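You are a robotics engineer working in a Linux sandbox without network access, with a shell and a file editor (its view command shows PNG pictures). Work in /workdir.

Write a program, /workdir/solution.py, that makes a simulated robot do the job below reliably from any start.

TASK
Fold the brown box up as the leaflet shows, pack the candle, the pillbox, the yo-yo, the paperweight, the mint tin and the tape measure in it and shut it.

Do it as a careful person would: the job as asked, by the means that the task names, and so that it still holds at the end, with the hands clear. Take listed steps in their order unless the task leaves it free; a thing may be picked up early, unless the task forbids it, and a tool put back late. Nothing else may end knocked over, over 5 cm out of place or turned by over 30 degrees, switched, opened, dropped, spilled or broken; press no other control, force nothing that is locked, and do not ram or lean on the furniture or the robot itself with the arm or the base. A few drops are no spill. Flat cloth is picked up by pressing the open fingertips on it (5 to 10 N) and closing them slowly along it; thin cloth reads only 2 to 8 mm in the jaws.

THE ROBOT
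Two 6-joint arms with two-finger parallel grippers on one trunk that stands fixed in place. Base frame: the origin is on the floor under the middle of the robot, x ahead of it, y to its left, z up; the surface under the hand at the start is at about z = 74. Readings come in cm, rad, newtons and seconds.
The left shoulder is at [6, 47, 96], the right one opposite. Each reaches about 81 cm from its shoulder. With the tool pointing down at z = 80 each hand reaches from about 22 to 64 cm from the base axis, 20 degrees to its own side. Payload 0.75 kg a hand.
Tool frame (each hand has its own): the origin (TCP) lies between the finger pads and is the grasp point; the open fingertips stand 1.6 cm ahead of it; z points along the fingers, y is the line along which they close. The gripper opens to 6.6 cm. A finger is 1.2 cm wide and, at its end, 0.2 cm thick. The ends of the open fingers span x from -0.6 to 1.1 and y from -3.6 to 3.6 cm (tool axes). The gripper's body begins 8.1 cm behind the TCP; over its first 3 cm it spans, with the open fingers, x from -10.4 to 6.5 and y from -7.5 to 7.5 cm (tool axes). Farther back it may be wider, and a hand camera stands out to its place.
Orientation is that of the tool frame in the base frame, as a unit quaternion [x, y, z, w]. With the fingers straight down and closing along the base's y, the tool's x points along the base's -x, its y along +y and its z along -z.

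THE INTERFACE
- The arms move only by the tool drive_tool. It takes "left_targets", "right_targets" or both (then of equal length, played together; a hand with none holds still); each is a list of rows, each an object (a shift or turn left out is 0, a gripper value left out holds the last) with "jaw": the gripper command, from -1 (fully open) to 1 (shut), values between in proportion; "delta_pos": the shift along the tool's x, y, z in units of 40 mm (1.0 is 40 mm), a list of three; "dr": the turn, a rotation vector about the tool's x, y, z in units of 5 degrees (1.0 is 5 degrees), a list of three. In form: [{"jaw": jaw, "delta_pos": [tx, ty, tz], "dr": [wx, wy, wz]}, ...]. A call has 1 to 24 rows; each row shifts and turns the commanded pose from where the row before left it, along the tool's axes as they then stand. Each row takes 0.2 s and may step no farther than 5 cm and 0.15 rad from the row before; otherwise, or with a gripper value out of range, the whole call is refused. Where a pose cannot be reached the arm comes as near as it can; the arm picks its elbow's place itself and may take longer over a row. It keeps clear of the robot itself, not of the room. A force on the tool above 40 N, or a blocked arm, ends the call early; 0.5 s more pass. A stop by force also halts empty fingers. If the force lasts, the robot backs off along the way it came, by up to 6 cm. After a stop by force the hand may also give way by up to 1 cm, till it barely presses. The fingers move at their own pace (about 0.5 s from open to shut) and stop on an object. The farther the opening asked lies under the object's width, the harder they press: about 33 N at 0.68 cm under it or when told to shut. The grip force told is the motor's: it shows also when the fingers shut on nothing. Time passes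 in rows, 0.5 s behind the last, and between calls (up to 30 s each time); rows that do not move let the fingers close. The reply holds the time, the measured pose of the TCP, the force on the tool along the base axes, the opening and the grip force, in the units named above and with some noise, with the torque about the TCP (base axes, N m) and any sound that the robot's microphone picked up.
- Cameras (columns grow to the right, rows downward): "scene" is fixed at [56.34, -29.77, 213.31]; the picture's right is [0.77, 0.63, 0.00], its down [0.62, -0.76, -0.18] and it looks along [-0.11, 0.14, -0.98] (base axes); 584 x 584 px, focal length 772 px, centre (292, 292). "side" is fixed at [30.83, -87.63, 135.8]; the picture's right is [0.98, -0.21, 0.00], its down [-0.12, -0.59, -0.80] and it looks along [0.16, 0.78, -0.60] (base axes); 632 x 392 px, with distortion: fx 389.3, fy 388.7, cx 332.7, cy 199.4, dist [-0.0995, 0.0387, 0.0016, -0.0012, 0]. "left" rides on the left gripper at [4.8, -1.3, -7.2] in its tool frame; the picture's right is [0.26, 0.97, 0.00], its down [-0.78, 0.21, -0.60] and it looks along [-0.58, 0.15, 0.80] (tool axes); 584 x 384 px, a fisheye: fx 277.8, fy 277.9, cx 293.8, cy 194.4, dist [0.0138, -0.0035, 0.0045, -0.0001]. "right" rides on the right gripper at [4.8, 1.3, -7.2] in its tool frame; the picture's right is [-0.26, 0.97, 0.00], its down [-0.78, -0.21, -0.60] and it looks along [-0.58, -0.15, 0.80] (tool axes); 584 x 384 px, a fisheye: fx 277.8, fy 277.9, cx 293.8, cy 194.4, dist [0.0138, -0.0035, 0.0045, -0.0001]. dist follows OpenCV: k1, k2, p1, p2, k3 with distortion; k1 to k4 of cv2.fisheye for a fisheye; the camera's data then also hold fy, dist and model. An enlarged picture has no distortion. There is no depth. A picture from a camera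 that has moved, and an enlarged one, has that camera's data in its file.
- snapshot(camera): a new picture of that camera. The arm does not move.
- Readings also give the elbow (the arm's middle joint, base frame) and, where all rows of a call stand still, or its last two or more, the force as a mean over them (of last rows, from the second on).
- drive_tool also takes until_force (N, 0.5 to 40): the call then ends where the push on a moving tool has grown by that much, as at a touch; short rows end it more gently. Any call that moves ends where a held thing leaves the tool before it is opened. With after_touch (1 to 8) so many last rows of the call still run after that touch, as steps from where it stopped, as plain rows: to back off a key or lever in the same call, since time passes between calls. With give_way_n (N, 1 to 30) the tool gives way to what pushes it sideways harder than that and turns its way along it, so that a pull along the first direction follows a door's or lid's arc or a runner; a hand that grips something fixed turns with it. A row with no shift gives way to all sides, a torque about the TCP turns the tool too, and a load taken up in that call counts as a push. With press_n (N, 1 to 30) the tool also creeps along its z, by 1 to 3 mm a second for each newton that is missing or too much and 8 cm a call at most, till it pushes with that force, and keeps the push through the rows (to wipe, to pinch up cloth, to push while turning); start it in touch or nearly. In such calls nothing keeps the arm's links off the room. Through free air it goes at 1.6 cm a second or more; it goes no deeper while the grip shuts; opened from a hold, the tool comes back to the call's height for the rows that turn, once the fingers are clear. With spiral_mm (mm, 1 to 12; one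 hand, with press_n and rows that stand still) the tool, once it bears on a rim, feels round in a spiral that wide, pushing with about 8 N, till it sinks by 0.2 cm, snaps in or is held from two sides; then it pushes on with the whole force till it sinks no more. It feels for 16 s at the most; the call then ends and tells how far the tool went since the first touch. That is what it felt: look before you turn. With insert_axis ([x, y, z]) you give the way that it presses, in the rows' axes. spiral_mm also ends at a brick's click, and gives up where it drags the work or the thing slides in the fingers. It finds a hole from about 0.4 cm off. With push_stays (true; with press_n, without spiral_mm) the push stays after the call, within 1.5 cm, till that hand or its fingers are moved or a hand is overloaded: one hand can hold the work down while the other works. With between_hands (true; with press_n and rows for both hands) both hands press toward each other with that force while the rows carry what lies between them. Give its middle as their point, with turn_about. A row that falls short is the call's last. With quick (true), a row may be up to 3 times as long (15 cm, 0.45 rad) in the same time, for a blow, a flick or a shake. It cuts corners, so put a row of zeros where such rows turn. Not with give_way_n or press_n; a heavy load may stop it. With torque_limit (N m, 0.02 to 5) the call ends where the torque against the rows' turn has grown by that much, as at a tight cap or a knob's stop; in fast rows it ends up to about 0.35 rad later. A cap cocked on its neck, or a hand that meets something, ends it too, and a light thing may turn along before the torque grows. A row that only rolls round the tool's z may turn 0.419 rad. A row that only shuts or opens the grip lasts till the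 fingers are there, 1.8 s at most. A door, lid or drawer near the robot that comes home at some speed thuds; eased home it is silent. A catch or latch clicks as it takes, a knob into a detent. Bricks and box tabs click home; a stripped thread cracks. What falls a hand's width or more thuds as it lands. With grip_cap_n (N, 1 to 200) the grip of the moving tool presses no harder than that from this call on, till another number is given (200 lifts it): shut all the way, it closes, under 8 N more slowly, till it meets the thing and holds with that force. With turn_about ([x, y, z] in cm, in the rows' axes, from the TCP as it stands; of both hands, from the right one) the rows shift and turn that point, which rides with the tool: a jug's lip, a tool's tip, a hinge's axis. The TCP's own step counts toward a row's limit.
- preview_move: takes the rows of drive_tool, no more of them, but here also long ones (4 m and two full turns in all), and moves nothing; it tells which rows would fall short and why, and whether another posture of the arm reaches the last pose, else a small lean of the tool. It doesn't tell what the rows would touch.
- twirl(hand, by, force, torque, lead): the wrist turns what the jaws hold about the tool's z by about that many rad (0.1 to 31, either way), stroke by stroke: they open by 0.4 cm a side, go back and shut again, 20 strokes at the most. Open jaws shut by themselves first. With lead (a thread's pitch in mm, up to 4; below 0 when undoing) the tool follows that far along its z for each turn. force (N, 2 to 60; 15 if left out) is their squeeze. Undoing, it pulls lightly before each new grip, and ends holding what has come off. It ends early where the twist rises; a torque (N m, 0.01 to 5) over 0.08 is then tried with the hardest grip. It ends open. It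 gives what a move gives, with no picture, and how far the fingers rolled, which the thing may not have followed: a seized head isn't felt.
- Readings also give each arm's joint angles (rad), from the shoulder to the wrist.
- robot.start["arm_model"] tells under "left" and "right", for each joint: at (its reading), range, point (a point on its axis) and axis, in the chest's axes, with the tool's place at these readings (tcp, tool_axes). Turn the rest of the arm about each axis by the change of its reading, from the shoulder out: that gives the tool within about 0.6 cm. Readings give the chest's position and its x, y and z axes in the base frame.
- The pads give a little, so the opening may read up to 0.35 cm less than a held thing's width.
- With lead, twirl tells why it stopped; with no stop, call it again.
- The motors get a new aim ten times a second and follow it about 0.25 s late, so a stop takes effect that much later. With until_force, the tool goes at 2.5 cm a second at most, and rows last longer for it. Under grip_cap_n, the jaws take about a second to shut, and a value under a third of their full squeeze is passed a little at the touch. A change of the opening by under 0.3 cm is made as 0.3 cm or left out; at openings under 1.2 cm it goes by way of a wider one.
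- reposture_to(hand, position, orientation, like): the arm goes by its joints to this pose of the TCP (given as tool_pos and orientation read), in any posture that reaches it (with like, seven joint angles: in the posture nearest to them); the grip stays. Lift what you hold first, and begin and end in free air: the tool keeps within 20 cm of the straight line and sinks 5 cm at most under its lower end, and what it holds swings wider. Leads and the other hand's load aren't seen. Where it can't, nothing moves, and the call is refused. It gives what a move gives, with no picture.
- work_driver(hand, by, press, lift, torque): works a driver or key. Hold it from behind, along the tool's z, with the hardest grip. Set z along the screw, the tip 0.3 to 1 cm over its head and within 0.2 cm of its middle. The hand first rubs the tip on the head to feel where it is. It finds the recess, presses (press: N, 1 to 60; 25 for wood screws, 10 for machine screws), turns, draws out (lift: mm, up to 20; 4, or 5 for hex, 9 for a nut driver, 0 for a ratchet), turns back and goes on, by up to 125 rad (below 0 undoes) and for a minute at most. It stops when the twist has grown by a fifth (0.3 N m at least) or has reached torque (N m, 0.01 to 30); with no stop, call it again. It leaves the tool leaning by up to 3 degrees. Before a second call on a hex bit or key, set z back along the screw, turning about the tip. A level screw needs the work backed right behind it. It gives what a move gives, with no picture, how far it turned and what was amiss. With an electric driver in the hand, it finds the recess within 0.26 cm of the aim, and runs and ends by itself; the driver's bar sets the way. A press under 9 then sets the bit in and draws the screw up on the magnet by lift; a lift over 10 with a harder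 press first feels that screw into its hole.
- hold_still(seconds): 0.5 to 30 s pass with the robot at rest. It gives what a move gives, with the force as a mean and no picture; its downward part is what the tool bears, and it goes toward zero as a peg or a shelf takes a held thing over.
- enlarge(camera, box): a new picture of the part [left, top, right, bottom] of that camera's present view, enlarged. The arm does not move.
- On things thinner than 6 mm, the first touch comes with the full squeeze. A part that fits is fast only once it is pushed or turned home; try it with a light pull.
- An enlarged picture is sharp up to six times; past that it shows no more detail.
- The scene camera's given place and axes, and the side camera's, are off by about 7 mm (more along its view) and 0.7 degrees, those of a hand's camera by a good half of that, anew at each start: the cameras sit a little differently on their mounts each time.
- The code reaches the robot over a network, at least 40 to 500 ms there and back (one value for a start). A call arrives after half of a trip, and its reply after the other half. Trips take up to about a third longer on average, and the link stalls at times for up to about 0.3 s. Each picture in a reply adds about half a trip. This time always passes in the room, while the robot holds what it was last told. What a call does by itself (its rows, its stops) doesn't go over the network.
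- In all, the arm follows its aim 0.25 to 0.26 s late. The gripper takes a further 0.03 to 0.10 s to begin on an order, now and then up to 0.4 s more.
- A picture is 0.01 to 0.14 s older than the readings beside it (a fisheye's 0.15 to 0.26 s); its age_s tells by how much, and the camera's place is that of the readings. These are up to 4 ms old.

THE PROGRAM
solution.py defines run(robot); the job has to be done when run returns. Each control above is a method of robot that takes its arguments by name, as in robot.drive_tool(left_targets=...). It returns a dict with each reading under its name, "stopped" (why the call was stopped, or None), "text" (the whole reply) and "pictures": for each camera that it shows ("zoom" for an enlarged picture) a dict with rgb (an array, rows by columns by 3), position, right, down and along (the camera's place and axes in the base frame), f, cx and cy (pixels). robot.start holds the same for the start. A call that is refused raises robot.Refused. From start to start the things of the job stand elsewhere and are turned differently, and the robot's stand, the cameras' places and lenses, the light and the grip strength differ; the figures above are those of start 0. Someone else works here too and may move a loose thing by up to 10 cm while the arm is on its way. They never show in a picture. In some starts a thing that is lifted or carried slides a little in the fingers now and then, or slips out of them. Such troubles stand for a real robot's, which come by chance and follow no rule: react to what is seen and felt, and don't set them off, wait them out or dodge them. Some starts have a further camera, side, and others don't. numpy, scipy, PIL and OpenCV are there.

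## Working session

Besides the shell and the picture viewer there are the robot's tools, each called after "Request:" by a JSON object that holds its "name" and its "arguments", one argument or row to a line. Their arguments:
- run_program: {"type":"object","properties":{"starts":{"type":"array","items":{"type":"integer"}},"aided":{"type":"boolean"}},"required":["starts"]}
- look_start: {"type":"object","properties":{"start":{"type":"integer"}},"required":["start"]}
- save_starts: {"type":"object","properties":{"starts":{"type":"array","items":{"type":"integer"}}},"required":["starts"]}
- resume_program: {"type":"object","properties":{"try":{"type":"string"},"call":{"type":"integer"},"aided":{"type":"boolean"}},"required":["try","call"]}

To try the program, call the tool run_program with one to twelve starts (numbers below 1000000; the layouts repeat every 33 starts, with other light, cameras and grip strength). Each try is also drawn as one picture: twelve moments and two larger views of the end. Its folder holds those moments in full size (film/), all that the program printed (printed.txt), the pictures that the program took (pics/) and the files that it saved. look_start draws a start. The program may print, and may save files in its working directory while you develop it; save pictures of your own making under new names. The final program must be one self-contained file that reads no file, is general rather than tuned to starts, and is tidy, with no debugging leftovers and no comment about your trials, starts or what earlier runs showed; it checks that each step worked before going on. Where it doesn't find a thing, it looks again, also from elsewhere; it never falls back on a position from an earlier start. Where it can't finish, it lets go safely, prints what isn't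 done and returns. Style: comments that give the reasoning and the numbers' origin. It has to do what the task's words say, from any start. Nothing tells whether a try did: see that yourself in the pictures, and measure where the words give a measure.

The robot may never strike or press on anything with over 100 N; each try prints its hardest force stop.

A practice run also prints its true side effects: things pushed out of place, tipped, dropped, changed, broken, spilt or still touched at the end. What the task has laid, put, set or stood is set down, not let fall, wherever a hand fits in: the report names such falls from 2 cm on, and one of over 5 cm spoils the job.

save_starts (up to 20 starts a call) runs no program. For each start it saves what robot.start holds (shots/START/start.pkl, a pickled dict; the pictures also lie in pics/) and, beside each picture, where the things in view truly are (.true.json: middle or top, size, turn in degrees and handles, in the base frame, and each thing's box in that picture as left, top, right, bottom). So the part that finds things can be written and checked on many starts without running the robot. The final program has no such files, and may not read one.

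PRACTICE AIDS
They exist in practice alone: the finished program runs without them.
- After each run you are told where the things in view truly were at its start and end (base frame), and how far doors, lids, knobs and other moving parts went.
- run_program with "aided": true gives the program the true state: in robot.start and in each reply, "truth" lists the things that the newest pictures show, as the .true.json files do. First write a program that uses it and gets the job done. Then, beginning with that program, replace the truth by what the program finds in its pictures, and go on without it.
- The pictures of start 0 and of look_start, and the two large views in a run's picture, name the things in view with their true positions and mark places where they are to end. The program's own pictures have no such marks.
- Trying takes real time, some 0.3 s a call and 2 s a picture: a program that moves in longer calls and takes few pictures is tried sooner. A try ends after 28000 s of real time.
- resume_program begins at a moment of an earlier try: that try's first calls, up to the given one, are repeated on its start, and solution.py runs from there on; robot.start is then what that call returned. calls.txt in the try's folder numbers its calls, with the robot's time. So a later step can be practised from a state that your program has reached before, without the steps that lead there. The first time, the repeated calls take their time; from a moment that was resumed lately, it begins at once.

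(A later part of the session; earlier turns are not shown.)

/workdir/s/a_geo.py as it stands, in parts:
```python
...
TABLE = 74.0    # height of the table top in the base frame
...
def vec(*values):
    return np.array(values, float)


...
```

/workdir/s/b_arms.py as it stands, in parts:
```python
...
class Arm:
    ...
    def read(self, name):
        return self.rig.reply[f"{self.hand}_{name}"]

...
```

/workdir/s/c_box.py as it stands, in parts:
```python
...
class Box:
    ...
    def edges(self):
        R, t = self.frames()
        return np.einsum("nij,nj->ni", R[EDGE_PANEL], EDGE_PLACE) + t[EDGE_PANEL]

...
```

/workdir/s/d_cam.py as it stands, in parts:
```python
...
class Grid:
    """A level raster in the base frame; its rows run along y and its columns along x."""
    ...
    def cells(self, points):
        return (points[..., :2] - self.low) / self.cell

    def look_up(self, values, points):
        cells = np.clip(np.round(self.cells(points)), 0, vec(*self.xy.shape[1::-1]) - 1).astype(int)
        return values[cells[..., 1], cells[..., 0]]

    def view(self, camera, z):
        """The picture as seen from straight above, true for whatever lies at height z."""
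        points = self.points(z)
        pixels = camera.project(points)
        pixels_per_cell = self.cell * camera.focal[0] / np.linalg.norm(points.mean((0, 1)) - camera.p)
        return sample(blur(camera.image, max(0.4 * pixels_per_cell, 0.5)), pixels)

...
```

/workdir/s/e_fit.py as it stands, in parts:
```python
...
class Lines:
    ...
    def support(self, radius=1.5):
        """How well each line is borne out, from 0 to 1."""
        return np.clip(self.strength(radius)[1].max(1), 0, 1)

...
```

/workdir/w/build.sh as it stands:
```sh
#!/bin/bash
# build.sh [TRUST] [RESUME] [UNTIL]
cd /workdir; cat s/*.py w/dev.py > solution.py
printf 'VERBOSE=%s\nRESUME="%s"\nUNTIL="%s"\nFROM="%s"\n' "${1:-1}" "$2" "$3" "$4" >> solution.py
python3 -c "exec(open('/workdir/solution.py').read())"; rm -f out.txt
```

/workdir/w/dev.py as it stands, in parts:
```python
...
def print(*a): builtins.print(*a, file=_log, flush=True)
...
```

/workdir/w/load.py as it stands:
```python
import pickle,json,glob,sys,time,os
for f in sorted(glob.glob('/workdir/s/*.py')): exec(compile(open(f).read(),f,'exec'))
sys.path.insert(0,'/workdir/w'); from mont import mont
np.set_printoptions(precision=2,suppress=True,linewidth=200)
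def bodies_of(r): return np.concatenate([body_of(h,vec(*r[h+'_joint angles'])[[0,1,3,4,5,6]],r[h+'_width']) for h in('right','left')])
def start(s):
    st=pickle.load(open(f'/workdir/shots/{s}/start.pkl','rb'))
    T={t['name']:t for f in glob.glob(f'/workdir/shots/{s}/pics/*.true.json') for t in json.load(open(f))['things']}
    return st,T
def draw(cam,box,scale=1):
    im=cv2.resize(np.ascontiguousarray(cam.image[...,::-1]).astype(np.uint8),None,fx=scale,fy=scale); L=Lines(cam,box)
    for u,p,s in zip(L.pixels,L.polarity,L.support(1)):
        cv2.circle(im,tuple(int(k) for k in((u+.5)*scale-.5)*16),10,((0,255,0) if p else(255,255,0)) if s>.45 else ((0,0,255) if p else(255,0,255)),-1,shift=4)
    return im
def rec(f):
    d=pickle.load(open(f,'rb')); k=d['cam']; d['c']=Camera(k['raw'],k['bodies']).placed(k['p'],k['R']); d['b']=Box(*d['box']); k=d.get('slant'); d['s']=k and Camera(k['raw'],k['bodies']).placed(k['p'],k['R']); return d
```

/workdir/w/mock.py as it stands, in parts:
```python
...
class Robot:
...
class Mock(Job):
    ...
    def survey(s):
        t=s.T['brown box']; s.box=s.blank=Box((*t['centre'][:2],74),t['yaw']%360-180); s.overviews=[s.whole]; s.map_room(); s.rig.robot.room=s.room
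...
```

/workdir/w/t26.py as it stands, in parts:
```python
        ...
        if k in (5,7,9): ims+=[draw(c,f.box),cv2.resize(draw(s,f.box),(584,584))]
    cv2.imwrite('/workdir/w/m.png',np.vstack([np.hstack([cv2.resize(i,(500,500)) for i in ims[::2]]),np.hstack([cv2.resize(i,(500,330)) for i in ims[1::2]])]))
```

```bash
cd /workdir; ls shots/3/pics; cat w/mock.py; cat s/a_geo.py | sed -n 1,226p
```

```text
000_left.json
000_left.png
000_left.true.json
000_right.json
000_right.png
000_right.true.json
000_scene.json
000_scene.png
000_scene.true.json
000_side.json
000_side.png
000_side.true.json
exec(open('/workdir/w/load.py').read())
DEAD_BAND=DEAD_BAND*0; DEAD_BAND_PER_SAG=DEAD_BAND; SOFTNESS=SOFTNESS*0
class Robot:
    class Refused(Exception): pass
    def __init__(s,st):
        s.start=st; s.r=dict(st); s.t=0; s.n=0; s.worst={}; s.gaps={}; s.tag=''; s.room=None
    def drive_tool(s,quick=False,grip_cap_n=None,**k):
        (key,rows),=k.items(); h=key[:-8]; p,R=s.cmd[h]; assert 1<=len(rows)<=24
        for r in rows:
            d=vec(*r['delta_pos'])*4; w=np.radians(vec(*r['dr'])*5); m=3 if quick else 1; assert np.linalg.norm(d)<=5*m and np.linalg.norm(w)<=.15*m
            p=p+R@d; R=R@spin(w); e=ease(h,p,R); c=s.room.clearance(outline_of(p,R)).min() if s.room else 9
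            o=s.worst.get(s.tag,(9,9)); s.worst[s.tag]=(min(o[0],e),min(o[1],c))
            oh='left' if h=='right' else 'right'; g=gap_between(body_of(h,inverse(h,p,R),(1-r['jaw'])*3.3),body_of(oh,inverse(oh,*s.cmd[oh]),s.r[oh+'_width'])); s.gaps[s.tag]=min(s.gaps.get(s.tag,9),g)
        s.cmd[h]=(p,R); q=inverse(h,p,R); q=q+sag_of(h,q); p,R=forward(h,q)[:2]; s.t+=.2*len(rows)+.8; s.n+=1
        s.r.update({h+'_tool_pos':p,h+'_orientation':Rotation.from_matrix(R).as_quat(),h+'_joint angles':np.insert(q,2,0),h+'_width':max((1-r['jaw'])*3.3,5.3*(s.tag[:4]=='Fold' and r['jaw']==1 and grip_cap_n!=20)),h+'_ft_force':[0,0,35],'stopped':None,'text':'','time_s':s.t}); return s.r
    def hold_still(s,seconds): s.t+=seconds; return s.r
class Mock(Job):
    def note(s,t): pass
    def survey(s):
        t=s.T['brown box']; s.box=s.blank=Box((*t['centre'][:2],74),t['yaw']%360-180); s.overviews=[s.whole]; s.map_room(); s.rig.robot.room=s.room
    def calibrate(s,arm):
        ps=[eased(arm.hand,s.world(k),spare=1) for k in view_poses(arm.hand)]; ok=[p for p in ps if s.room.ease(arm.hand,p.p,p.R)>=0]; s.log.append(f'cal{len(ok)}'); s.rig.robot.tag='cal'
        for p in ok: s.travel(arm,p)
    def box_has_moved(s): return False
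    def find_things(s):
        if not hasattr(s,'things'): s.things={k.name:Thing(k,vec(*s.T[k.name]['centre'][:2],74.9),s.T[k.name]['yaw']+90*(k.period==60)) for k in KINDS}
        s.things={n:(t._replace(foot=cell_of(s.box,t.kind),heading=s.box.yaw+90) if n in s.step.set_in else t) for n,t in s.things.items()}
        return dict(s.things)
    def way(s,need):
        w=super().way(need); e=place_of(s.room,s.box).ease(need.hand,need.ways[w])[0]
        if e<0: s.log.append(f'[{s.rig.robot.tag} {e:.1f}]')
        return w
    def work_through(s,step,later):
        s.step=step; s.rig.robot.tag=type(step).__name__[:6]+''.join(w[0] for w in step.name.split()[-3:]); super().work_through(step,later)
    def look(s,hinges=(),earlier=None):
        s.clear_view(s.surround(1),s.right); A=s.box.angles; st=getattr(s,'step',None)
        if not hinges: return
        if isinstance(st,Fold): h=hinges[0]; A[h]=17 if A[h]<9 else 37 if A[h]<30 and st.bend_to>100 else st.wanted+6
        elif isinstance(st,Ear): A[hinges[1]]=65
        elif isinstance(st,RaiseFront): A.update({'front wall':41,'wall top':30})
        elif isinstance(st,RollFront): A.update(ROLLED); s.rig.clicks=2
        elif isinstance(st,BackEars): A.update({h:92 for h in hinges})
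        elif isinstance(st,RaiseBack): A['back wall']=30
        elif isinstance(st,Shut): A.update({'back wall':90,'lid':90})
_c=Carry.run
def cr(self,job,place):
    job.log.append(f'{job.rig.robot.tag}>({place.origin[0]:.0f},{place.origin[1]:.0f},{place.yaw:.0f})'); t=job.rig.robot.tag; job.rig.robot.tag='carry'; _c(self,job,place); job.rig.robot.tag=t
Carry.run=cr
def take(self,job,thing,move):
    a=job.arms[move.hand]; job.travel(a,move.pick.shifted(4.8*UP)); a.line(move.pick); a.line(move.raised,move.over,move.put); a.line(move.put.shifted(5*UP))
    R=move.put.R@move.pick.R.T; foot=move.put.p+R@(thing.foot-move.pick.p); old=job.things[thing.kind.name]; job.things[thing.kind.name]=Thing(old.kind,foot,old.heading+np.degrees(rotation_vector(R)[2]))
    job.log.append(f"{thing.kind.name[0]}{move.hand[0].upper()}{np.degrees(np.arccos(min(-move.pick.R[2,2],1))):.0f}"+('' if move.packs else f'({foot[0]:.0f},{foot[1]:.0f})'))
    if move.packs: self.set_in.add(thing.kind.name)
_pl=Transfer.plan
Pack.take=take; Pack.bring=lambda *a:None; Pack.tries=15
if __name__=='__main__':
  for n in map(int,sys.argv[1:]):
    st,T=start(n); r=Robot(st); j=Mock(r); j.T=T; r.cmd={a.hand:a.sent[:2] for a in j.rig.arms}; j.log=[]; t0=time.time(); j.run()
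    print(n,f't{r.t:.0f} n{r.n} cpu{time.time()-t0:.0f}',' '.join(k for k in j.log if k!='cal8' and not re.match('[cpymt][LR]',k)),'maxpitch',max([int(re.match(r'..(\d+)',k)[1]) for k in j.log if re.match(r'[cpymt][LR]\d',k)],default=-1),'| BAD',' '.join(f'{k}:{a:.1f}/{b:.1f}' for k,(a,b) in r.worst.items() if a<-.8 or b<0 and k[:4]!='Pack'),'| GAP',' '.join(f'{k}:{g:.1f}' for k,g in r.gaps.items() if g<0))
"""Fold a roll-end mailer box from its flat blank, pack six things in it and shut it.

Lengths are in cm, forces in N, angles in degrees unless they are joint angles or named as radians.

The job follows the leaflet: side walls, ears, front wall, inner wall into its slots, lid wings and tuck,
back wall; then the things go in and the lid is shut. Every step runs in a loop of look, check, act, so a
step that did not take, or a thing that was moved, is simply met again from what the pictures show.

Two facts shape all the folding. The creases are stiffer than the blank is heavy, so a flap only folds
while something holds the card beside its crease. And a crease springs back to about 0.55 of the angle it
was bent to, less 5 degrees, so a flap that has to stand upright is first bent nearly double.
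"""
import contextlib
import copy
import re
from typing import NamedTuple, Optional

import cv2
import numpy as np
from scipy.optimize import least_squares
from scipy.spatial.transform import Rotation

# ------------------------------------------------------------------------------------------------ geometry

X, Y, UP = np.eye(3)
TABLE = 74.0    # height of the table top in the base frame
TIP = 1.75      # from the TCP to where the fingertips bear on a surface
WIDE = 6.6      # the gripper's full opening


def vec(*values):
    return np.array(values, float)


def unit(v):
    return v / np.linalg.norm(v, axis=-1, keepdims=True)


def sin(degrees):
    return np.sin(np.radians(degrees))


def cos(degrees):
    return np.cos(np.radians(degrees))


def spin(rotation_vector):
    return Rotation.from_rotvec(rotation_vector).as_matrix()


def rotation_vector(matrix):
    return Rotation.from_matrix(matrix).as_rotvec()


def turn(axis, degrees):
    """Rotation matrix, or a stack of them for an array of angles."""
    return spin(np.multiply.outer(np.radians(degrees), axis))


class Pose(NamedTuple):
    """Place and axes of the tool, with the opening to ask for there (None keeps the last)."""
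    p: np.ndarray
    R: np.ndarray
    opening: Optional[float] = None

    def shifted(self, by):
        return self._replace(p=self.p + by)

    def turned(self, rotation, about):
        return self._replace(p=about + rotation @ (self.p - about), R=rotation @ self.R)

    def pitched(self, degrees, about):
        """Leant about the closing line, which leaves the pads' planes as they are."""
        return self.turned(turn(self.R[:, 1], degrees), about)

    def opened(self, opening):
        return self._replace(opening=opening)

    @property
    def tips(self):
        """The point midway between the fingertips."""
        return self.p + self.R[:, 2] * TIP


def hand_at(tips, along, across, opening=None):
    """The pose whose fingers point `along`, close along `across` and end either side of `tips`."""
    return Pose(tips - along * TIP, np.c_[np.cross(across, along), across, along], opening)


def straddle(tip, out, roll, width, sign, opening=None):
    """One fingertip on `tip`, the other `width` away in the direction `out` raised by `roll`.

    `sign` picks between the two hand orientations that do this."""
    across = out * cos(roll) + UP * sin(roll)
    return hand_at(tip + across * width / 2, out * sin(roll) - UP * cos(roll), sign * across, opening)


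def straddle_outer(tip, out, roll, width, sign, opening=None):
    """As `straddle`, but `tip` is the place of the outer fingertip."""
    return straddle(tip - (out * cos(roll) + UP * sin(roll)) * width, out, roll, width, sign, opening)


# ----------------------------------------------------------------------------------------------- arm model
# Link lengths and joint ranges are those of robot.start["arm_model"]; the arms mirror each other.

SIDE = {"right": 1, "left": -1}
UPPER_ARM, FOREARM, HAND = vec(6, 0, 30), 30.0, 19.97
JOINT_RANGE = np.array([[-3.05, 3.05], [-1.81, 1.22], [0.04, 3.1], [-3.05, 3.05], [-1.83, 2.19],
                        [-3.05, 3.05]])
# Radians that each joint yields per N m; the drives are soft enough to press by aiming past a surface.
SOFTNESS = vec(6, 2.5, 2.5, 10, 14, 40) / 1000
# Radians that each joint hangs below its aim when the upper arm, the forearm or the hand stands out level.
DROOP = np.array([[0, 0, 0], [12.7, 12.3, 1.75], [0, 4.8, 0.7], [0, 0, 4.6], [0, 0, 4.6], [0, 0, 0]]) / 1000
# Radians by which friction leaves each joint short of its aim; the shoulder's share grows with its load.
DEAD_BAND, DEAD_BAND_PER_SAG = vec(2.2, 3, 6.5, 1.9, 3.4, 2.6) / 1000, vec(0, 0.54, 0, 0, 0, 0)
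# Points on the hand's outline in tool axes: fingers, finger rail, hand camera and the larger camera housing.
HAND_OUTLINE = np.array([(x, s * y, z) for s in (1, -1) for x, y, z in (
    (0.3, 3.5, 1.6), (0, 4.8, -1.4), (0, 5.4, -2.8), (0, 6, -4.4), (2.5, 7.5, -7.3), (-2.5, 7.5, -7.3),
    (6.2, 2, -6.6), (-10.7, 2.5, -9))])


def shoulder(hand):
    return vec(6, -47 * SIDE[hand], 96)


def linkage(hand, q):
    """Tool place and axes at these joint angles, with a point on each joint's axis and its direction."""
    mirror = SIDE[hand]
    p, R, points, axes = shoulder(hand), np.eye(3), [], []
    links = (0 * UP, UPPER_ARM, FOREARM * UP, 0 * UP, 0 * UP, HAND * UP)
    for angle, axis, link in zip(q, (mirror * UP, Y, Y, mirror * UP, Y, mirror * UP), links):
        points.append(p)
        axes.append(R @ axis)
        R = R @ spin(axis * angle)
        p = p + R @ link
    return p, R, np.array(points), np.array(axes)


def forward(hand, q):
    return Pose(*linkage(hand, q)[:2])


def inverse(hand, p, R):
    """Elbow-up joint angles for one pose or for arrays of poses; NaN where the arm is too short."""
    wrist = p - R[..., 2] * HAND - shoulder(hand)
    out = np.hypot(wrist[..., 0], wrist[..., 1])
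    upper, kink = np.linalg.norm(UPPER_ARM), np.arctan2(UPPER_ARM[0], UPPER_ARM[2])
    with np.errstate(invalid="ignore"):
        elbow = np.arccos((out ** 2 + wrist[..., 2] ** 2 - upper ** 2 - FOREARM ** 2) / (2 * upper * FOREARM))
    heading = np.arctan2(wrist[..., 1], wrist[..., 0])
    lift = np.arctan2(out, wrist[..., 2]) - np.arctan2(FOREARM * np.sin(elbow), upper + FOREARM * np.cos(elbow))
    ch, sh, cp, sp = np.cos(heading), np.sin(heading), np.cos(lift + elbow), np.sin(lift + elbow)
    forearm = np.stack([np.stack([ch * cp, sh * cp, -sp], -1), np.stack([-sh, ch, 0 * ch], -1),
                        np.stack([ch * sp, sh * sp, cp], -1)], -2)
    M, mirror = forearm @ R, SIDE[hand]
    return np.stack([mirror * heading, lift - kink, elbow + kink, mirror * np.arctan2(M[..., 1, 2], M[..., 0, 2]),
                     np.arccos(np.clip(M[..., 2, 2], -1, 1)),
                     mirror * np.arctan2(M[..., 2, 1], -M[..., 2, 0])], -1)


def body_of(hand, q, opening=WIDE):
    """Balls, as rows of centre and radius, that cover the arm and its hand."""
    p, R, points, _ = linkage(hand, q)
    links = [(*(a + (b - a) * k), 6.0) for a, b in ((points[1], points[2]), (points[2], points[4]))
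             for k in np.linspace(0, 1, 7)]
    fingers = [(0.3, s * (opening / 2 + 0.27 * k), TIP - k, 0.9 + 0.3 * k) for s in (1, -1)
               for k in (0, 1, 2.2, 3.6, 5.2)]
    balls = np.array(fingers + [(0, 5, -9, 4), (0, -5, -9, 4), (0, 0, -13, 7), (-7.5, 0, -12, 5), (5, 0, -8, 2.5)])
    return np.r_[links, np.c_[p + balls[:, :3] @ R.T, balls[:, 3]]]


def hidden_by(balls, eye, points):
    """Which of the points the balls hide from the eye."""
    centres, radii = balls[:, :3] - eye, balls[:, 3]
    squares = (centres ** 2).sum(1)
    along = unit(points - eye) @ centres.T
    return ((along > 0) & (squares - along ** 2 < radii ** 2) & (squares > (radii + 2) ** 2)).any(-1)


def gap_between(balls, others):
    return (np.linalg.norm(balls[:, None, :3] - others[:, :3], axis=-1) - balls[:, None, 3] - others[:, 3]).min()


def outline_of(p, R):
    return p[..., None, :] + HAND_OUTLINE @ np.swapaxes(R, -1, -2)


def ease(hand, p, R):
    """How much room, roughly in cm, the arm has to spare at these poses; below 0 it cannot work there.

    It keeps off the stretched elbow, the straight wrist, the joints' ends (the shoulder needs some travel
    left to press with) and the robot's own platform, which the robot refuses to come nearer than x = 18."""
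    q = inverse(hand, p, R)
    stretch = 60.0 - np.linalg.norm(p - R[..., 2] * HAND - shoulder(hand), axis=-1)
    body = outline_of(p, R)
    platform = (body[..., 0] - np.where(body[..., 2] < 86, 19.3, 16)).min(-1)
    joints = np.minimum.reduce([(1.15 - q[..., 1]) * 25, (q[..., 4] - 0.27) * 12, (2.1 - q[..., 4]) * 12,
                                (2.9 - abs(q[..., 3])) * 12, (2.95 - abs(q[..., 5])) * 12])
    return np.fmin(np.minimum(stretch, platform), joints)


def wrist_ease(q):
    """As `ease`, for how near the wrist comes to straight between poses; it would have to spin round there."""
    bend = q[..., 4] * np.exp(1j * q[..., 3])
    way = np.roll(bend, -1, -1) - bend
    way[..., -1] = 0
    share = np.clip(-(bend * way.conj()).real / (abs(way) ** 2 + 1e-9), 0, 1)
    return (abs(bend + share * way).min(-1) - 0.27) * 12


def reaches(hand, poses, spare=0.0):
    return ease(hand, np.array([k.p for k in poses]), np.array([k.R for k in poses])).min() >= spare


def eased(hand, pose, about=None, spare=0.0):
    """The pose leant toward the shoulder, about the fingertips, just as far as it takes to reach it."""
    axis = unit(np.cross(pose.p - shoulder(hand), UP))
    leant = [pose.turned(turn(axis, k), pose.tips if about is None else about) for k in range(45)]
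    room = ease(hand, np.array([k.p for k in leant]), np.array([k.R for k in leant]))
    return leant[np.argmax(np.minimum(room, spare))]


def sag_of(hand, q):
    """How far the arm's own weight turns each joint from its aim."""
    _, R, points, axes = linkage(hand, q)
    return np.cross(axes, DROOP @ unit(np.array([points[2] - points[1], points[4] - points[2], R[:, 2]]))) @ -UP
```

View /workdir/shots/3/pics/000_scene.png

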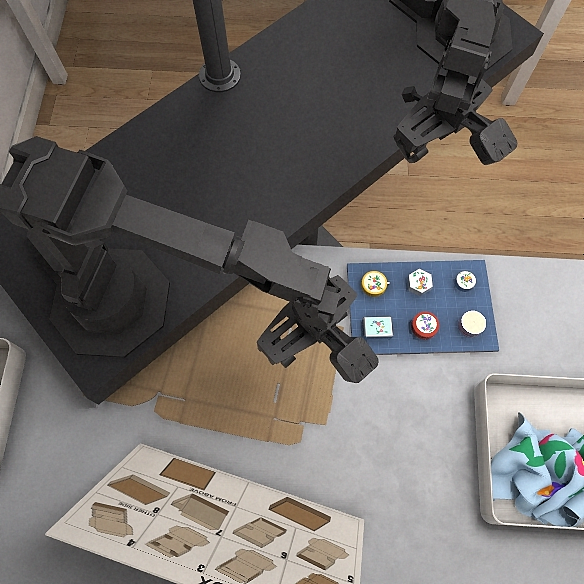

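```bash
cd /workdir; cat > w/t29.py <<'EOF'
exec(open('/workdir/w/mock.py').read().split("if __name__")[0])
def setup(n):
    st,T=start(n); r=Robot(st); j=Mock(r); j.T=T; r.cmd={a.hand:a.sent[:2] for a in j.rig.arms}; j.log=[]; j.survey(); return j,T
def picture(j,boxes=(),S=7):
    g=Grid((0,-80),(90,50),1/S); v=np.ascontiguousarray(g.view(j.whole,TABLE)[...,::-1]).astype(np.uint8); h=j.room.grid.look_up(j.room.height,g.xy)
    v[h>1.2]=v[h>1.2]*.6+(0,0,100); v[abs(j.room.support(g.xy))<.15]=(0,255,255); v[abs(g.xy[...,0]-19.3)<.1]=(255,0,255)
    for b,c in boxes:
        for p in g.cells(b.edges()): cv2.circle(v,(int(p[0]),int(p[1])),1,c,-1)
    for x in range(10,90,10):
        for y in range(-70,50,10): p=g.cells(vec(x,y)); cv2.drawMarker(v,(int(p[0]),int(p[1])),(255,255,255),0,5)
    return np.ascontiguousarray(v.transpose(1,0,2)[::-1,::-1])
if __name__=='__main__':
    j,T=setup(3); print(j.room.edge,j.box.origin,j.box.yaw,[(k,v['centre']) for k,v in T.items() if 'brown' not in k]); cv2.imwrite('/workdir/w/m.png',picture(j,[(j.box,(0,255,0))]))
EOF
python3 w/t29.py; timeout 500 python3 w/mock.py 3
```

```text
[21.2   0.69 -0.72] [ 27.2 -34.8  74. ] -53.0 [('candle', [52.2, 1.9, 76.2]), ('pillbox', [45.3, 7.7, 75.8]), ('yo-yo', [46.4, -5.0, 76.2]), ('paperweight', [39.5, 0.8, 75.9]), ('mint tin', [40.6, -11.8, 75.7]), ('tape measure', [33.8, -5.9, 75.7])]
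Stopped (a pose is out of the left arm's reach); looking again.
Stopped (a pose is out of the left arm's reach); looking again.
Stopped (a pose is out of the left arm's reach); looking again.
Stopped (a pose is out of the left arm's reach); looking again.
Stopped (a pose is out of the left arm's reach); looking again.
3 t1110 n511 cpu17 cal6 cal>(26,-31,-53) cal4 Foldtns>(33,-37,-60) Earbei>(44,-31,-60) Foldtwt>(43,-33,-56) RaiseFtfw>(31,-38,-56) RaiseFtfw>(26,-29,-32) [RaiseFtfw -5.0] [RaiseFtfw -0.8] RollFriis>(31,-24,-40) [RollFriis -5.9] Foldtfw>(36,-25,-32) Foldtnw>(47,-35,-56) Foldtnw>(49,-33,-56) [Foldtnw -0.7] Foldftt>(49,-29,-48) [Foldftt -0.2] [BackEatbe -25.6] [RaiseBtbw -4.6] [RaiseBtbw -25.6] Packttm>(26,-36,-12) Packttm>(32,-28,-8) Packttm>(32,-27,0) Shutstl>(26,-22,-4) [Shutstl -2.4] [Shutstl -3.9] maxpitch 25 | BAD carry:0.5/-4.8 Foldtfs:1.8/-0.4 Earbei:2.5/-0.4 RaiseFtfw:-0.9/-2.2 RollFriis:-6.0/0.4 Foldtfw:1.0/-5.4 Shutstl:-2.2/2.4 | GAP 
```

View /workdir/w/m.png

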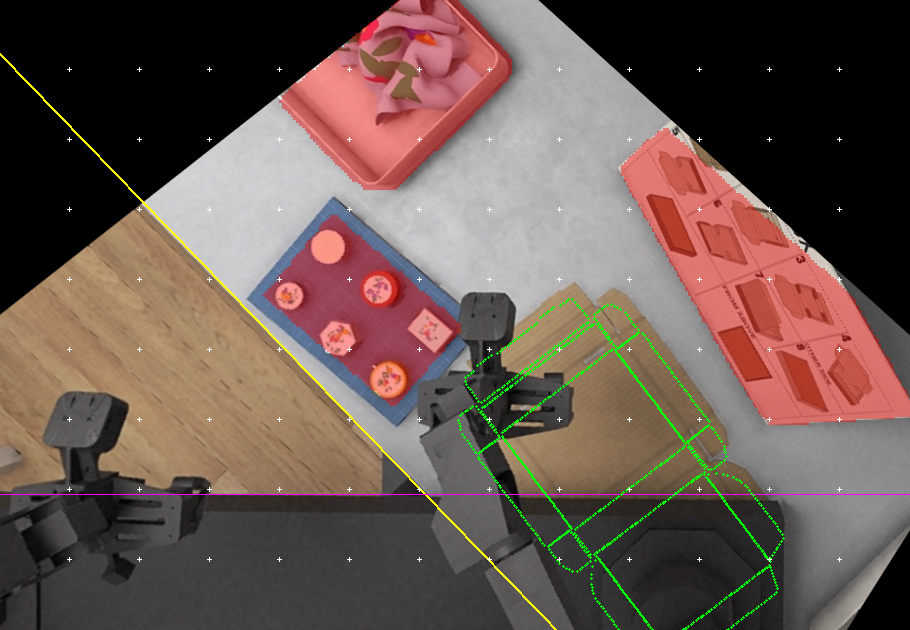

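```bash
cd /workdir; w/build.sh 1 "" "" ""; tail -4 solution.py
```

```text
VERBOSE=1
RESUME=""
UNTIL=""
FROM=""
```

Request:
{"name": "run_program", "arguments": {
  "starts": [35,38,39,41,44,47,48,70,75,76,84,85],
  "aided": true
}}

```text
start 35: the program ran to its end; ended at 2150 s after 1094 calls; force stops 2, the hardest at 40 N; side effects: none; picture: runs/087_start35/film.png
truly, at the start (base frame, cm): brown box middle [44.5, -8.4, 74.1], turned 170.0 degrees; candle middle [66.8, 22.5, 76.2], turned 96.0 degrees; brown box inside top [44.4, -8.6, 74.3], turned 170.0 degrees; pillbox middle [65.9, 31.4, 75.8], turned 96.0 degrees; yo-yo middle [57.9, 21.5, 76.2], turned 96.0 degrees; paperweight middle [56.9, 30.5, 75.9], turned 96.0 degrees; mint tin middle [48.9, 20.6, 75.7], turned 96.0 degrees; tape measure middle [48.2, 29.5, 75.7], turned 96.0 degrees; brown box right side middle [32.2, -6.3, 74.1], turned to 0.0 degrees (shut 90.0, open 0.0); brown box right front ear middle [34.1, 4.7, 74.1], turned to -0.0 degrees (shut 90.0, open 0.0); brown box right back ear middle [30.5, -17.1, 74.1], turned to 0.0 degrees (shut 90.0, open 0.0); brown box front wall middle [46.3, 2.4, 74.1], turned to -0.0 degrees (shut 90.0, open 0.0); brown box wall top middle [46.7, 4.9, 74.1], turned to -0.0 degrees (shut 90.0, open 0.0); brown box inner wall middle [47.1, 7.4, 74.1], turned to 0.0 degrees (shut 90.0, open 0.0); brown box back wall middle [42.7, -19.2, 74.1], turned to -0.0 degrees (shut 90.0, open 0.0); blue kit board middle [57.4, 26.0, 74.4], turned 96.0 degrees
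truly, at the end (base frame, cm): brown box middle [37.0, -10.1, 74.1], turned -171.0 degrees; candle middle [31.4, -13.9, 75.6], turned 90.0 degrees; brown box inside top [37.0, -10.2, 74.3], turned -171.0 degrees; pillbox middle [30.0, -8.0, 75.2], turned 102.0 degrees; yo-yo middle [37.2, -13.9, 75.6], turned 90.0 degrees; paperweight middle [35.6, -7.4, 75.3], turned 69.0 degrees; mint tin middle [43.2, -12.4, 75.1], turned 99.0 degrees; tape measure middle [42.6, -6.3, 75.2], turned 89.0 degrees; brown box right back ear middle [30.7, -19.5, 76.4], turned to 89.3 degrees (shut 90.0, open 0.0); brown box back wall middle [38.3, -18.7, 76.4], turned to 86.9 degrees (shut 90.0, open 0.0); brown box left back ear middle [45.8, -17.2, 76.4], turned to 89.3 degrees (shut 90.0, open 0.0); brown box lid middle [37.1, -10.8, 79.1], turned to 90.1 degrees (shut 90.0, open 0.0); brown box right lid wing middle [27.5, -11.9, 77.3], turned to 92.3 degrees (shut 90.0, open 0.0); brown box right side middle [26.9, -11.6, 76.4], turned to 89.1 degrees (shut 90.0, open 0.0); brown box left lid wing middle [46.7, -9.0, 77.3], turned to 89.1 degrees (shut 90.0, open 0.0); brown box wall top middle [35.7, -1.8, 78.7], turned to 80.9 degrees (shut 90.0, open 0.0)
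truly, parts that move: brown box right side turns from 90 (shut) to 0 (open) degrees: 0 at the start, 0 to 148.5 on the way, 89.1 at the end; brown box right front ear turns from 90 (shut) to 0 (open) degrees: -0 at the start, -35.3 to 136.9 on the way, 89.6 at the end; brown box right back ear turns from 90 (shut) to 0 (open) degrees: 0 at the start, -35.2 to 172 on the way, 89.3 at the end; brown box front wall turns from 90 (shut) to 0 (open) degrees: -0 at the start, -0.5 to 93.3 on the way, 89.4 at the end; brown box wall top turns from 90 (shut) to 0 (open) degrees: -0 at the start, -0 to 97.3 on the way, 80.9 at the end; brown box inner wall turns from 90 (shut) to 0 (open) degrees: 0 at the start, 0 to 108.4 on the way, 98.1 at the end; brown box back wall turns from 90 (shut) to 0 (open) degrees: -0 at the start, -2.6 to 90.7 on the way, 86.9 at the end; brown box lid turns from 90 (shut) to 0 (open) degrees: 0 at the start, -1.3 to 91.4 on the way, 90.1 at the end

start 38: the program ran to its end; ended at 1715 s after 1041 calls; force stops 1, the hardest at 40 N; side effects: none; picture: runs/087_start38/film.png
truly, at the start (base frame, cm): brown box middle [40.5, -11.8, 74.1], turned -169.0 degrees; candle middle [34.0, 22.4, 76.2], turned -89.0 degrees; brown box inside top [40.6, -11.9, 74.3], turned -169.0 degrees; pillbox middle [34.2, 13.4, 75.8], turned -89.0 degrees; yo-yo middle [43.0, 22.6, 76.2], turned -89.0 degrees; paperweight middle [43.2, 13.6, 75.9], turned -89.0 degrees; mint tin middle [52.0, 22.8, 75.7], turned -89.0 degrees; tape measure middle [51.9, 13.8, 75.7], turned -89.0 degrees; brown box front wall middle [38.4, -1.0, 74.1], turned to -0.0 degrees (shut 90.0, open 0.0); brown box wall top middle [37.9, 1.5, 74.1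], turned to -0.0 degrees (shut 90.0, open 0.0); brown box inner wall middle [37.4, 4.0, 74.1], turned to 0.0 degrees (shut 90.0, open 0.0); brown box right front ear middle [26.2, -3.2, 74.1], turned to -0.0 degrees (shut 90.0, open 0.0); brown box right side middle [28.3, -14.1, 74.1], turned to 0.0 degrees (shut 90.0, open 0.0); brown box left front ear middle [50.6, 1.6, 74.1], turned to -0.0 degrees (shut 90.0, open 0.0); blue kit board middle [43.1, 18.1, 74.4], turned -89.0 degrees; brown box left side middle [52.7, -9.4, 74.1], turned to 0.0 degrees (shut 90.0, open 0.0)
truly, at the end (base frame, cm): brown box middle [36.0, -11.2, 74.1], turned -176.0 degrees; candle middle [30.2, -14.8, 75.6], turned -83.0 degrees; brown box inside top [36.0, -11.3, 74.3], turned -176.0 degrees; pillbox middle [29.5, -9.3, 75.2], turned -130.0 degrees; yo-yo middle [35.8, -15.2, 75.6], turned -83.0 degrees; paperweight middle [34.9, -8.5, 75.3], turned -116.0 degrees; mint tin middle [41.9, -13.8, 75.1], turned -88.0 degrees; tape measure middle [41.1, -8.0, 75.2], turned -84.0 degrees; brown box back wall middle [36.6, -19.9, 76.4], turned to 87.0 degrees (shut 90.0, open 0.0); brown box right back ear middle [29.1, -20.0, 76.3], turned to 89.4 degrees (shut 90.0, open 0.0); brown box left back ear middle [44.2, -18.9, 76.4], turned to 89.3 degrees (shut 90.0, open 0.0); brown box lid middle [36.1, -11.9, 79.0], turned to 90.5 degrees (shut 90.0, open 0.0); blue kit board middle [43.1, 18.1, 74.4], turned -89.0 degrees; brown box right lid wing middle [26.6, -12.2, 77.3], turned to 96.3 degrees (shut 90.0, open 0.0); brown box right side middle [25.9, -11.9, 76.4], turned to 91.0 degrees (shut 90.0, open 0.0); brown box left lid wing middle [45.6, -10.8, 77.3], turned to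 94.9 degrees (shut 90.0, open 0.0)
truly, parts that move: brown box front wall turns from 90 (shut) to 0 (open) degrees: -0 at the start, -0.6 to 90.7 on the way, 89.4 at the end; brown box wall top turns from 90 (shut) to 0 (open) degrees: -0 at the start, -0 to 97.6 on the way, 80.9 at the end; brown box inner wall turns from 90 (shut) to 0 (open) degrees: 0 at the start, 0 to 109.7 on the way, 98.1 at the end; brown box right front ear turns from 90 (shut) to 0 (open) degrees: -0 at the start, -28.3 to 132.2 on the way, 89.6 at the end; brown box right side turns from 90 (shut) to 0 (open) degrees: 0 at the start, 0 to 148.7 on the way, 91 at the end; brown box left front ear turns from 90 (shut) to 0 (open) degrees: -0 at the start, -21.7 to 123.3 on the way, 89.6 at the end; brown box left side turns from 90 (shut) to 0 (open) degrees: 0 at the start, 0 to 143.7 on the way, 88.9 at the end; brown box lid flap turns from 90 (shut) to 0 (open) degrees: 0 at the start, 0 to 139 on the way, 88.5 at the end

start 39: the program ran to its end; ended at 1957 s after 1020 calls; force stops 0; side effects: none; picture: runs/087_start39/film.png
truly, at the start (base frame, cm): brown box middle [44.5, -16.4, 74.1], turned -157.0 degrees; candle middle [35.3, 24.8, 76.2], turned -98.0 degrees; brown box inside top [44.6, -16.6, 74.3], turned -157.0 degrees; pillbox middle [34.1, 15.9, 75.8], turned -98.0 degrees; yo-yo middle [44.3, 23.5, 76.2], turned -98.0 degrees; paperweight middle [43.0, 14.6, 75.9], turned -98.0 degrees; mint tin middle [53.2, 22.2, 75.7], turned -98.0 degrees; tape measure middle [51.6, 13.3, 75.7], turned -98.0 degrees; blue kit board middle [43.6, 19.0, 74.4], turned -98.0 degrees; brown box right front ear middle [28.7, -11.1, 74.1], turned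 to -0.0 degrees (shut 90.0, open 0.0); brown box inner wall middle [38.2, -1.7, 74.1], turned to 0.0 degrees (shut 90.0, open 0.0); brown box wall top middle [39.2, -4.0, 74.1], turned to -0.0 degrees (shut 90.0, open 0.0); brown box front wall middle [40.2, -6.4, 74.1], turned to -0.0 degrees (shut 90.0, open 0.0); brown box right side middle [33.1, -21.3, 74.1], turned to 0.0 degrees (shut 90.0, open 0.0); brown box left front ear middle [51.5, -1.2, 74.1], turned to -0.0 degrees (shut 90.0, open 0.0); towel basket middle [63.5, 49.0, 77.5], turned -90.0 degrees
truly, at the end (base frame, cm): brown box middle [36.8, -11.7, 74.1], turned -176.0 degrees; brown box inside top [36.8, -11.8, 74.3], turned -176.0 degrees; pillbox middle [29.9, -9.2, 75.2], turned -93.0 degrees; yo-yo middle [36.5, -15.7, 75.6], turned -94.0 degrees; paperweight middle [35.5, -8.8, 75.3], turned -117.0 degrees; mint tin middle [42.8, -14.6, 75.1], turned -88.0 degrees; tape measure middle [41.4, -8.6, 75.2], turned -94.0 degrees; brown box right back ear middle [29.8, -20.5, 76.4], turned to 89.3 degrees (shut 90.0, open 0.0); brown box back wall middle [37.4, -20.4, 76.4], turned to 87.1 degrees (shut 90.0, open 0.0); brown box left back ear middle [45.0, -19.5, 76.4], turned to 89.4 degrees (shut 90.0, open 0.0); blue kit board middle [43.6, 19.0, 74.4], turned -98.0 degrees; brown box lid middle [36.8, -12.4, 78.9], turned to 91.3 degrees (shut 90.0, open 0.0); brown box right lid wing middle [27.3, -12.7, 77.2], turned to 95.1 degrees (shut 90.0, open 0.0); brown box right side middle [26.6, -12.4, 76.4], turned to 89.2 degrees (shut 90.0, open 0.0); brown box left lid wing middle [46.4, -11.4, 77.2], turned to 94.1 degrees (shut 90.0, open 0.0); brown box left side middle [46.9, -11.0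, 76.4], turned to 89.8 degrees (shut 90.0, open 0.0)
truly, parts that move: brown box right front ear turns from 90 (shut) to 0 (open) degrees: -0 at the start, -20.7 to 126.9 on the way, 89.6 at the end; brown box inner wall turns from 90 (shut) to 0 (open) degrees: 0 at the start, -0.2 to 109.1 on the way, 98.3 at the end; brown box wall top turns from 90 (shut) to 0 (open) degrees: -0 at the start, -0 to 97.7 on the way, 80.6 at the end; brown box front wall turns from 90 (shut) to 0 (open) degrees: -0 at the start, -0.1 to 93.1 on the way, 89.4 at the end; brown box right side turns from 90 (shut) to 0 (open) degrees: 0 at the start, 0 to 143.4 on the way, 89.2 at the end; brown box left front ear turns from 90 (shut) to 0 (open) degrees: -0 at the start, -10.5 to 116.1 on the way, 89.7 at the end; brown box right lid wing turns from 90 (shut) to 0 (open) degrees: 0 at the start, 0 to 163.9 on the way, 95.1 at the end; brown box lid turns from 90 (shut) to 0 (open) degrees: 0 at the start, -1 to 92.2 on the way, 91.3 at the end

start 41: the program ran to its end; ended at 1352 s after 722 calls; force stops 0; side effects: none; picture: runs/087_start41/film.png
truly, at the start (base frame, cm): brown box middle [46.0, -13.5, 74.1], turned -179.0 degrees; candle middle [34.8, 23.3, 76.2], turned -88.0 degrees; brown box inside top [46.0, -13.7, 74.3], turned -179.0 degrees; pillbox middle [35.2, 14.3, 75.8], turned -88.0 degrees; yo-yo middle [43.8, 23.7, 76.2], turned -88.0 degrees; paperweight middle [44.2, 14.7, 75.9], turned -88.0 degrees; mint tin middle [52.8, 24.1, 75.7], turned -88.0 degrees; tape measure middle [52.9, 15.1, 75.7], turned -88.0 degrees; brown box right side middle [33.6, -13.9, 74.1], turned to 0.0 degrees (shut 90.0, open 0.0); brown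 box right front ear middle [33.3, -2.7, 74.1], turned to -0.0 degrees (shut 90.0, open 0.0); blue kit board middle [44.0, 19.2, 74.4], turned -88.0 degrees; brown box right back ear middle [33.9, -24.7, 74.1], turned to 0.0 degrees (shut 90.0, open 0.0); brown box front wall middle [45.7, -2.6, 74.1], turned to -0.0 degrees (shut 90.0, open 0.0); brown box wall top middle [45.6, 0.0, 74.1], turned to -0.0 degrees (shut 90.0, open 0.0); brown box inner wall middle [45.6, 2.5, 74.1], turned to 0.0 degrees (shut 90.0, open 0.0); brown box back wall middle [46.3, -24.5, 74.1], turned to -0.0 degrees (shut 90.0, open 0.0)
truly, at the end (base frame, cm): brown box middle [40.1, -9.4, 74.1], turned -175.0 degrees; candle middle [34.8, 23.3, 76.2], turned -88.0 degrees; brown box inside top [40.1, -9.6, 74.3], turned -175.0 degrees; pillbox middle [35.2, 14.3, 75.8], turned -88.0 degrees; yo-yo middle [43.8, 23.7, 76.2], turned -88.0 degrees; paperweight middle [44.2, 14.7, 75.9], turned -88.0 degrees; mint tin middle [52.8, 24.1, 75.7], turned -88.0 degrees; tape measure middle [52.9, 15.1, 75.7], turned -88.0 degrees; brown box lid flap middle [42.9, -39.3, 75.9], turned to 73.8 degrees (shut 90.0, open 0.0); brown box right lid wing middle [32.5, -31.9, 75.9], turned to 93.2 degrees (shut 90.0, open 0.0); brown box lid middle [42.1, -30.7, 74.1], turned to 0.0 degrees (shut 90.0, open 0.0); brown box left lid wing middle [51.6, -30.1, 75.9], turned to 93.9 degrees (shut 90.0, open 0.0); blue kit board middle [44.0, 19.2, 74.4], turned -88.0 degrees; brown box back wall middle [41.1, -20.3, 74.1], turned to -0.0 degrees (shut 90.0, open 0.0); brown box right back ear middle [33.1, -17.9, 76.4], turned to 102.7 degrees (shut 90.0, open 0.0); brown box left back ear middle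 [48.4, -16.8, 76.4], turned to 94.1 degrees (shut 90.0, open 0.0)
truly, parts that move: brown box right side turns from 90 (shut) to 0 (open) degrees: 0 at the start, 0 to 147 on the way, 89 at the end; brown box right front ear turns from 90 (shut) to 0 (open) degrees: -0 at the start, -29.4 to 136.9 on the way, 89.6 at the end; brown box right back ear turns from 90 (shut) to 0 (open) degrees: 0 at the start, -29.3 to 172 on the way, 102.7 at the end; brown box front wall turns from 90 (shut) to 0 (open) degrees: -0 at the start, -0.2 to 90.7 on the way, 89.4 at the end; brown box wall top turns from 90 (shut) to 0 (open) degrees: -0 at the start, -0 to 97.8 on the way, 80.7 at the end; brown box inner wall turns from 90 (shut) to 0 (open) degrees: 0 at the start, -0.1 to 108.1 on the way, 98.2 at the end; brown box back wall turns from 90 (shut) to 0 (open) degrees: -0 at the start, -1.2 to 0.2 on the way, -0 at the end; brown box right lid wing turns from 90 (shut) to 0 (open) degrees: 0 at the start, 0 to 164.3 on the way, 93.2 at the end

start 44: the program ran to its end; ended at 1191 s after 712 calls; force stops 1, the hardest at 40 N; side effects: none; picture: runs/087_start44/film.png
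truly, at the start (base frame, cm): brown box middle [42.8, -26.4, 74.1], turned 151.0 degrees; candle middle [35.1, 15.2, 76.2], turned -88.0 degrees; brown box inside top [42.7, -26.6, 74.3], turned 151.0 degrees; pillbox middle [35.4, 6.2, 75.8], turned -88.0 degrees; yo-yo middle [44.0, 15.5, 76.2], turned -88.0 degrees; paperweight middle [44.4, 6.5, 75.9], turned -88.0 degrees; mint tin middle [53.0, 15.8, 75.7], turned -88.0 degrees; tape measure middle [53.1, 6.8, 75.7], turned -88.0 degrees; blue kit board middle [44.2, 11.0, 74.4], turned -88.0 degrees; brown box right side middle [31.9, -20.4, 74.1], turned to 0.0 degrees (shut 90.0, open 0.0); brown box right front ear middle [37.3, -10.6, 74.1], turned to -0.0 degrees (shut 90.0, open 0.0); brown box front wall middle [48.0, -16.8, 74.1], turned to -0.0 degrees (shut 90.0, open 0.0); brown box right back ear middle [26.7, -29.9, 74.1], turned to 0.0 degrees (shut 90.0, open 0.0); brown box wall top middle [49.3, -14.6, 74.1], turned to -0.0 degrees (shut 90.0, open 0.0); brown box inner wall middle [50.5, -12.4, 74.1], turned to 0.0 degrees (shut 90.0, open 0.0); brown box back wall middle [37.5, -36.0, 74.1], turned to -0.0 degrees (shut 90.0, open 0.0)
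truly, at the end (base frame, cm): brown box middle [37.7, -14.2, 74.2], turned -173.0 degrees; candle middle [35.1, 15.4, 76.2], turned -88.0 degrees; brown box inside top [37.7, -14.4, 74.3], turned -173.0 degrees; pillbox middle [35.4, 6.4, 75.8], turned -88.0 degrees; yo-yo middle [44.1, 15.7, 76.2], turned -88.0 degrees; paperweight middle [44.4, 6.7, 75.9], turned -88.0 degrees; mint tin middle [53.1, 16.0, 75.7], turned -88.0 degrees; tape measure middle [53.1, 7.0, 75.7], turned -88.0 degrees; brown box inner wall middle [36.5, -4.3, 79.5], turned to 80.6 degrees (shut 90.0, open 0.0); brown box wall top middle [36.3, -2.7, 77.9], turned to 14.2 degrees (shut 90.0, open 0.0); brown box right front ear middle [28.8, -6.4, 76.9], turned to 78.3 degrees (shut 90.0, open 0.0); brown box front wall middle [36.5, -4.2, 75.9], turned to 50.4 degrees (shut 90.0, open 0.0); brown box right side middle [27.2, -15.6, 76.4], turned to 79.0 degrees (shut 90.0, open 0.0); brown box right back ear middle [30.5, -24.8, 76.8], turned to 60.1 degrees (shut 90.0, open 0.0); brown box left front ear middle [44.3, -4.6, 76.8], turned to 80.2 degrees (shut 90.0, open 0.0); brown box left side middle [48.1, -12.9, 76.4], turned to 81.4 degrees (shut 90.0, open 0.0)
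truly, parts that move: brown box right side turns from 90 (shut) to 0 (open) degrees: 0 at the start, 0 to 143.6 on the way, 79 at the end; brown box right front ear turns from 90 (shut) to 0 (open) degrees: -0 at the start, -21.1 to 133.4 on the way, 78.3 at the end; brown box front wall turns from 90 (shut) to 0 (open) degrees: -0 at the start, -0.4 to 92.5 on the way, 50.4 at the end; brown box right back ear turns from 90 (shut) to 0 (open) degrees: 0 at the start, -21.1 to 118.9 on the way, 60.1 at the end; brown box wall top turns from 90 (shut) to 0 (open) degrees: -0 at the start, -0 to 58.6 on the way, 14.2 at the end; brown box inner wall turns from 90 (shut) to 0 (open) degrees: 0 at the start, -0.6 to 134.6 on the way, 80.6 at the end; brown box back wall turns from 90 (shut) to 0 (open) degrees: -0 at the start, -2.5 to 2.7 on the way, -0 at the end; brown box left lid wing turns from 90 (shut) to 0 (open) degrees: 0 at the start, 0 to 0 on the way, 0 at the end

start 47: the program ran to its end; ended at 1748 s after 1038 calls; force stops 1, the hardest at 40 N; side effects: none; picture: runs/087_start47/film.png
truly, at the start (base frame, cm): brown box middle [46.0, -7.6, 74.1], turned 178.0 degrees; candle middle [35.5, 29.0, 76.2], turned -90.0 degrees; brown box inside top [46.0, -7.8, 74.3], turned 178.0 degrees; pillbox middle [35.5, 20.0, 75.8], turned -90.0 degrees; yo-yo middle [44.5, 29.0, 76.2], turned -90.0 degrees; paperweight middle [44.5, 20.0, 75.9], turned -90.0 degrees; mint tin middle [53.5, 29.0, 75.7], turned -90.0 degrees; tape measure middle [53.2, 20.0, 75.7], turned -90.0 degrees; brown box right front ear middle [34.1, 4.0, 74.1], turned to -0.0 degrees (shut 90.0, open 0.0); brown box right side middle [33.6, -7.1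, 74.1], turned to 0.0 degrees (shut 90.0, open 0.0); blue kit board middle [44.5, 24.5, 74.4], turned -90.0 degrees; brown box front wall middle [46.4, 3.3, 74.1], turned to -0.0 degrees (shut 90.0, open 0.0); brown box right back ear middle [33.2, -18.0, 74.1], turned to 0.0 degrees (shut 90.0, open 0.0); brown box wall top middle [46.5, 5.9, 74.1], turned to -0.0 degrees (shut 90.0, open 0.0); brown box inner wall middle [46.6, 8.4, 74.1], turned to 0.0 degrees (shut 90.0, open 0.0); brown box back wall middle [45.6, -18.5, 74.1], turned to -0.0 degrees (shut 90.0, open 0.0)
truly, at the end (base frame, cm): brown box middle [36.8, -11.3, 74.1], turned -177.0 degrees; candle middle [30.9, -15.0, 75.6], turned -86.0 degrees; brown box inside top [36.8, -11.5, 74.3], turned -177.0 degrees; pillbox middle [30.3, -8.6, 75.2], turned -87.0 degrees; yo-yo middle [36.6, -15.2, 75.6], turned -86.0 degrees; paperweight middle [35.9, -8.4, 75.3], turned -117.0 degrees; mint tin middle [42.7, -14.4, 75.1], turned -87.0 degrees; tape measure middle [41.8, -8.1, 75.2], turned -86.0 degrees; brown box back wall middle [37.3, -20.1, 76.4], turned to 87.0 degrees (shut 90.0, open 0.0); brown box right back ear middle [29.7, -20.1, 76.3], turned to 89.5 degrees (shut 90.0, open 0.0); brown box left back ear middle [44.9, -19.2, 76.4], turned to 89.4 degrees (shut 90.0, open 0.0); brown box lid middle [36.9, -12.1, 79.1], turned to 90.0 degrees (shut 90.0, open 0.0); blue kit board middle [44.5, 24.5, 74.4], turned -90.0 degrees; brown box right lid wing middle [27.3, -12.2, 77.4], turned to 94.9 degrees (shut 90.0, open 0.0); brown box right side middle [26.7, -11.9, 76.4], turned to 91.0 degrees (shut 90.0, open 0.0); brown box left lid wing middle [46.5, -11.1, 77.4], turned to 91.8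 degrees (shut 90.0, open 0.0)
truly, parts that move: brown box right front ear turns from 90 (shut) to 0 (open) degrees: -0 at the start, -58.7 to 135.2 on the way, 89.6 at the end; brown box right side turns from 90 (shut) to 0 (open) degrees: 0 at the start, 0 to 154.6 on the way, 91 at the end; brown box front wall turns from 90 (shut) to 0 (open) degrees: -0 at the start, -0.1 to 93.6 on the way, 89.4 at the end; brown box right back ear turns from 90 (shut) to 0 (open) degrees: 0 at the start, -58.7 to 172 on the way, 89.5 at the end; brown box wall top turns from 90 (shut) to 0 (open) degrees: -0 at the start, -0 to 97.5 on the way, 85.4 at the end; brown box inner wall turns from 90 (shut) to 0 (open) degrees: 0 at the start, -0.1 to 108.5 on the way, 93.7 at the end; brown box back wall turns from 90 (shut) to 0 (open) degrees: -0 at the start, -0.5 to 90.8 on the way, 87 at the end; brown box lid turns from 90 (shut) to 0 (open) degrees: 0 at the start, -0.9 to 90.9 on the way, 90 at the end

start 48: the program ran to its end; ended at 2535 s after 1263 calls; force stops 0; side effects: none; picture: runs/087_start48/film.png
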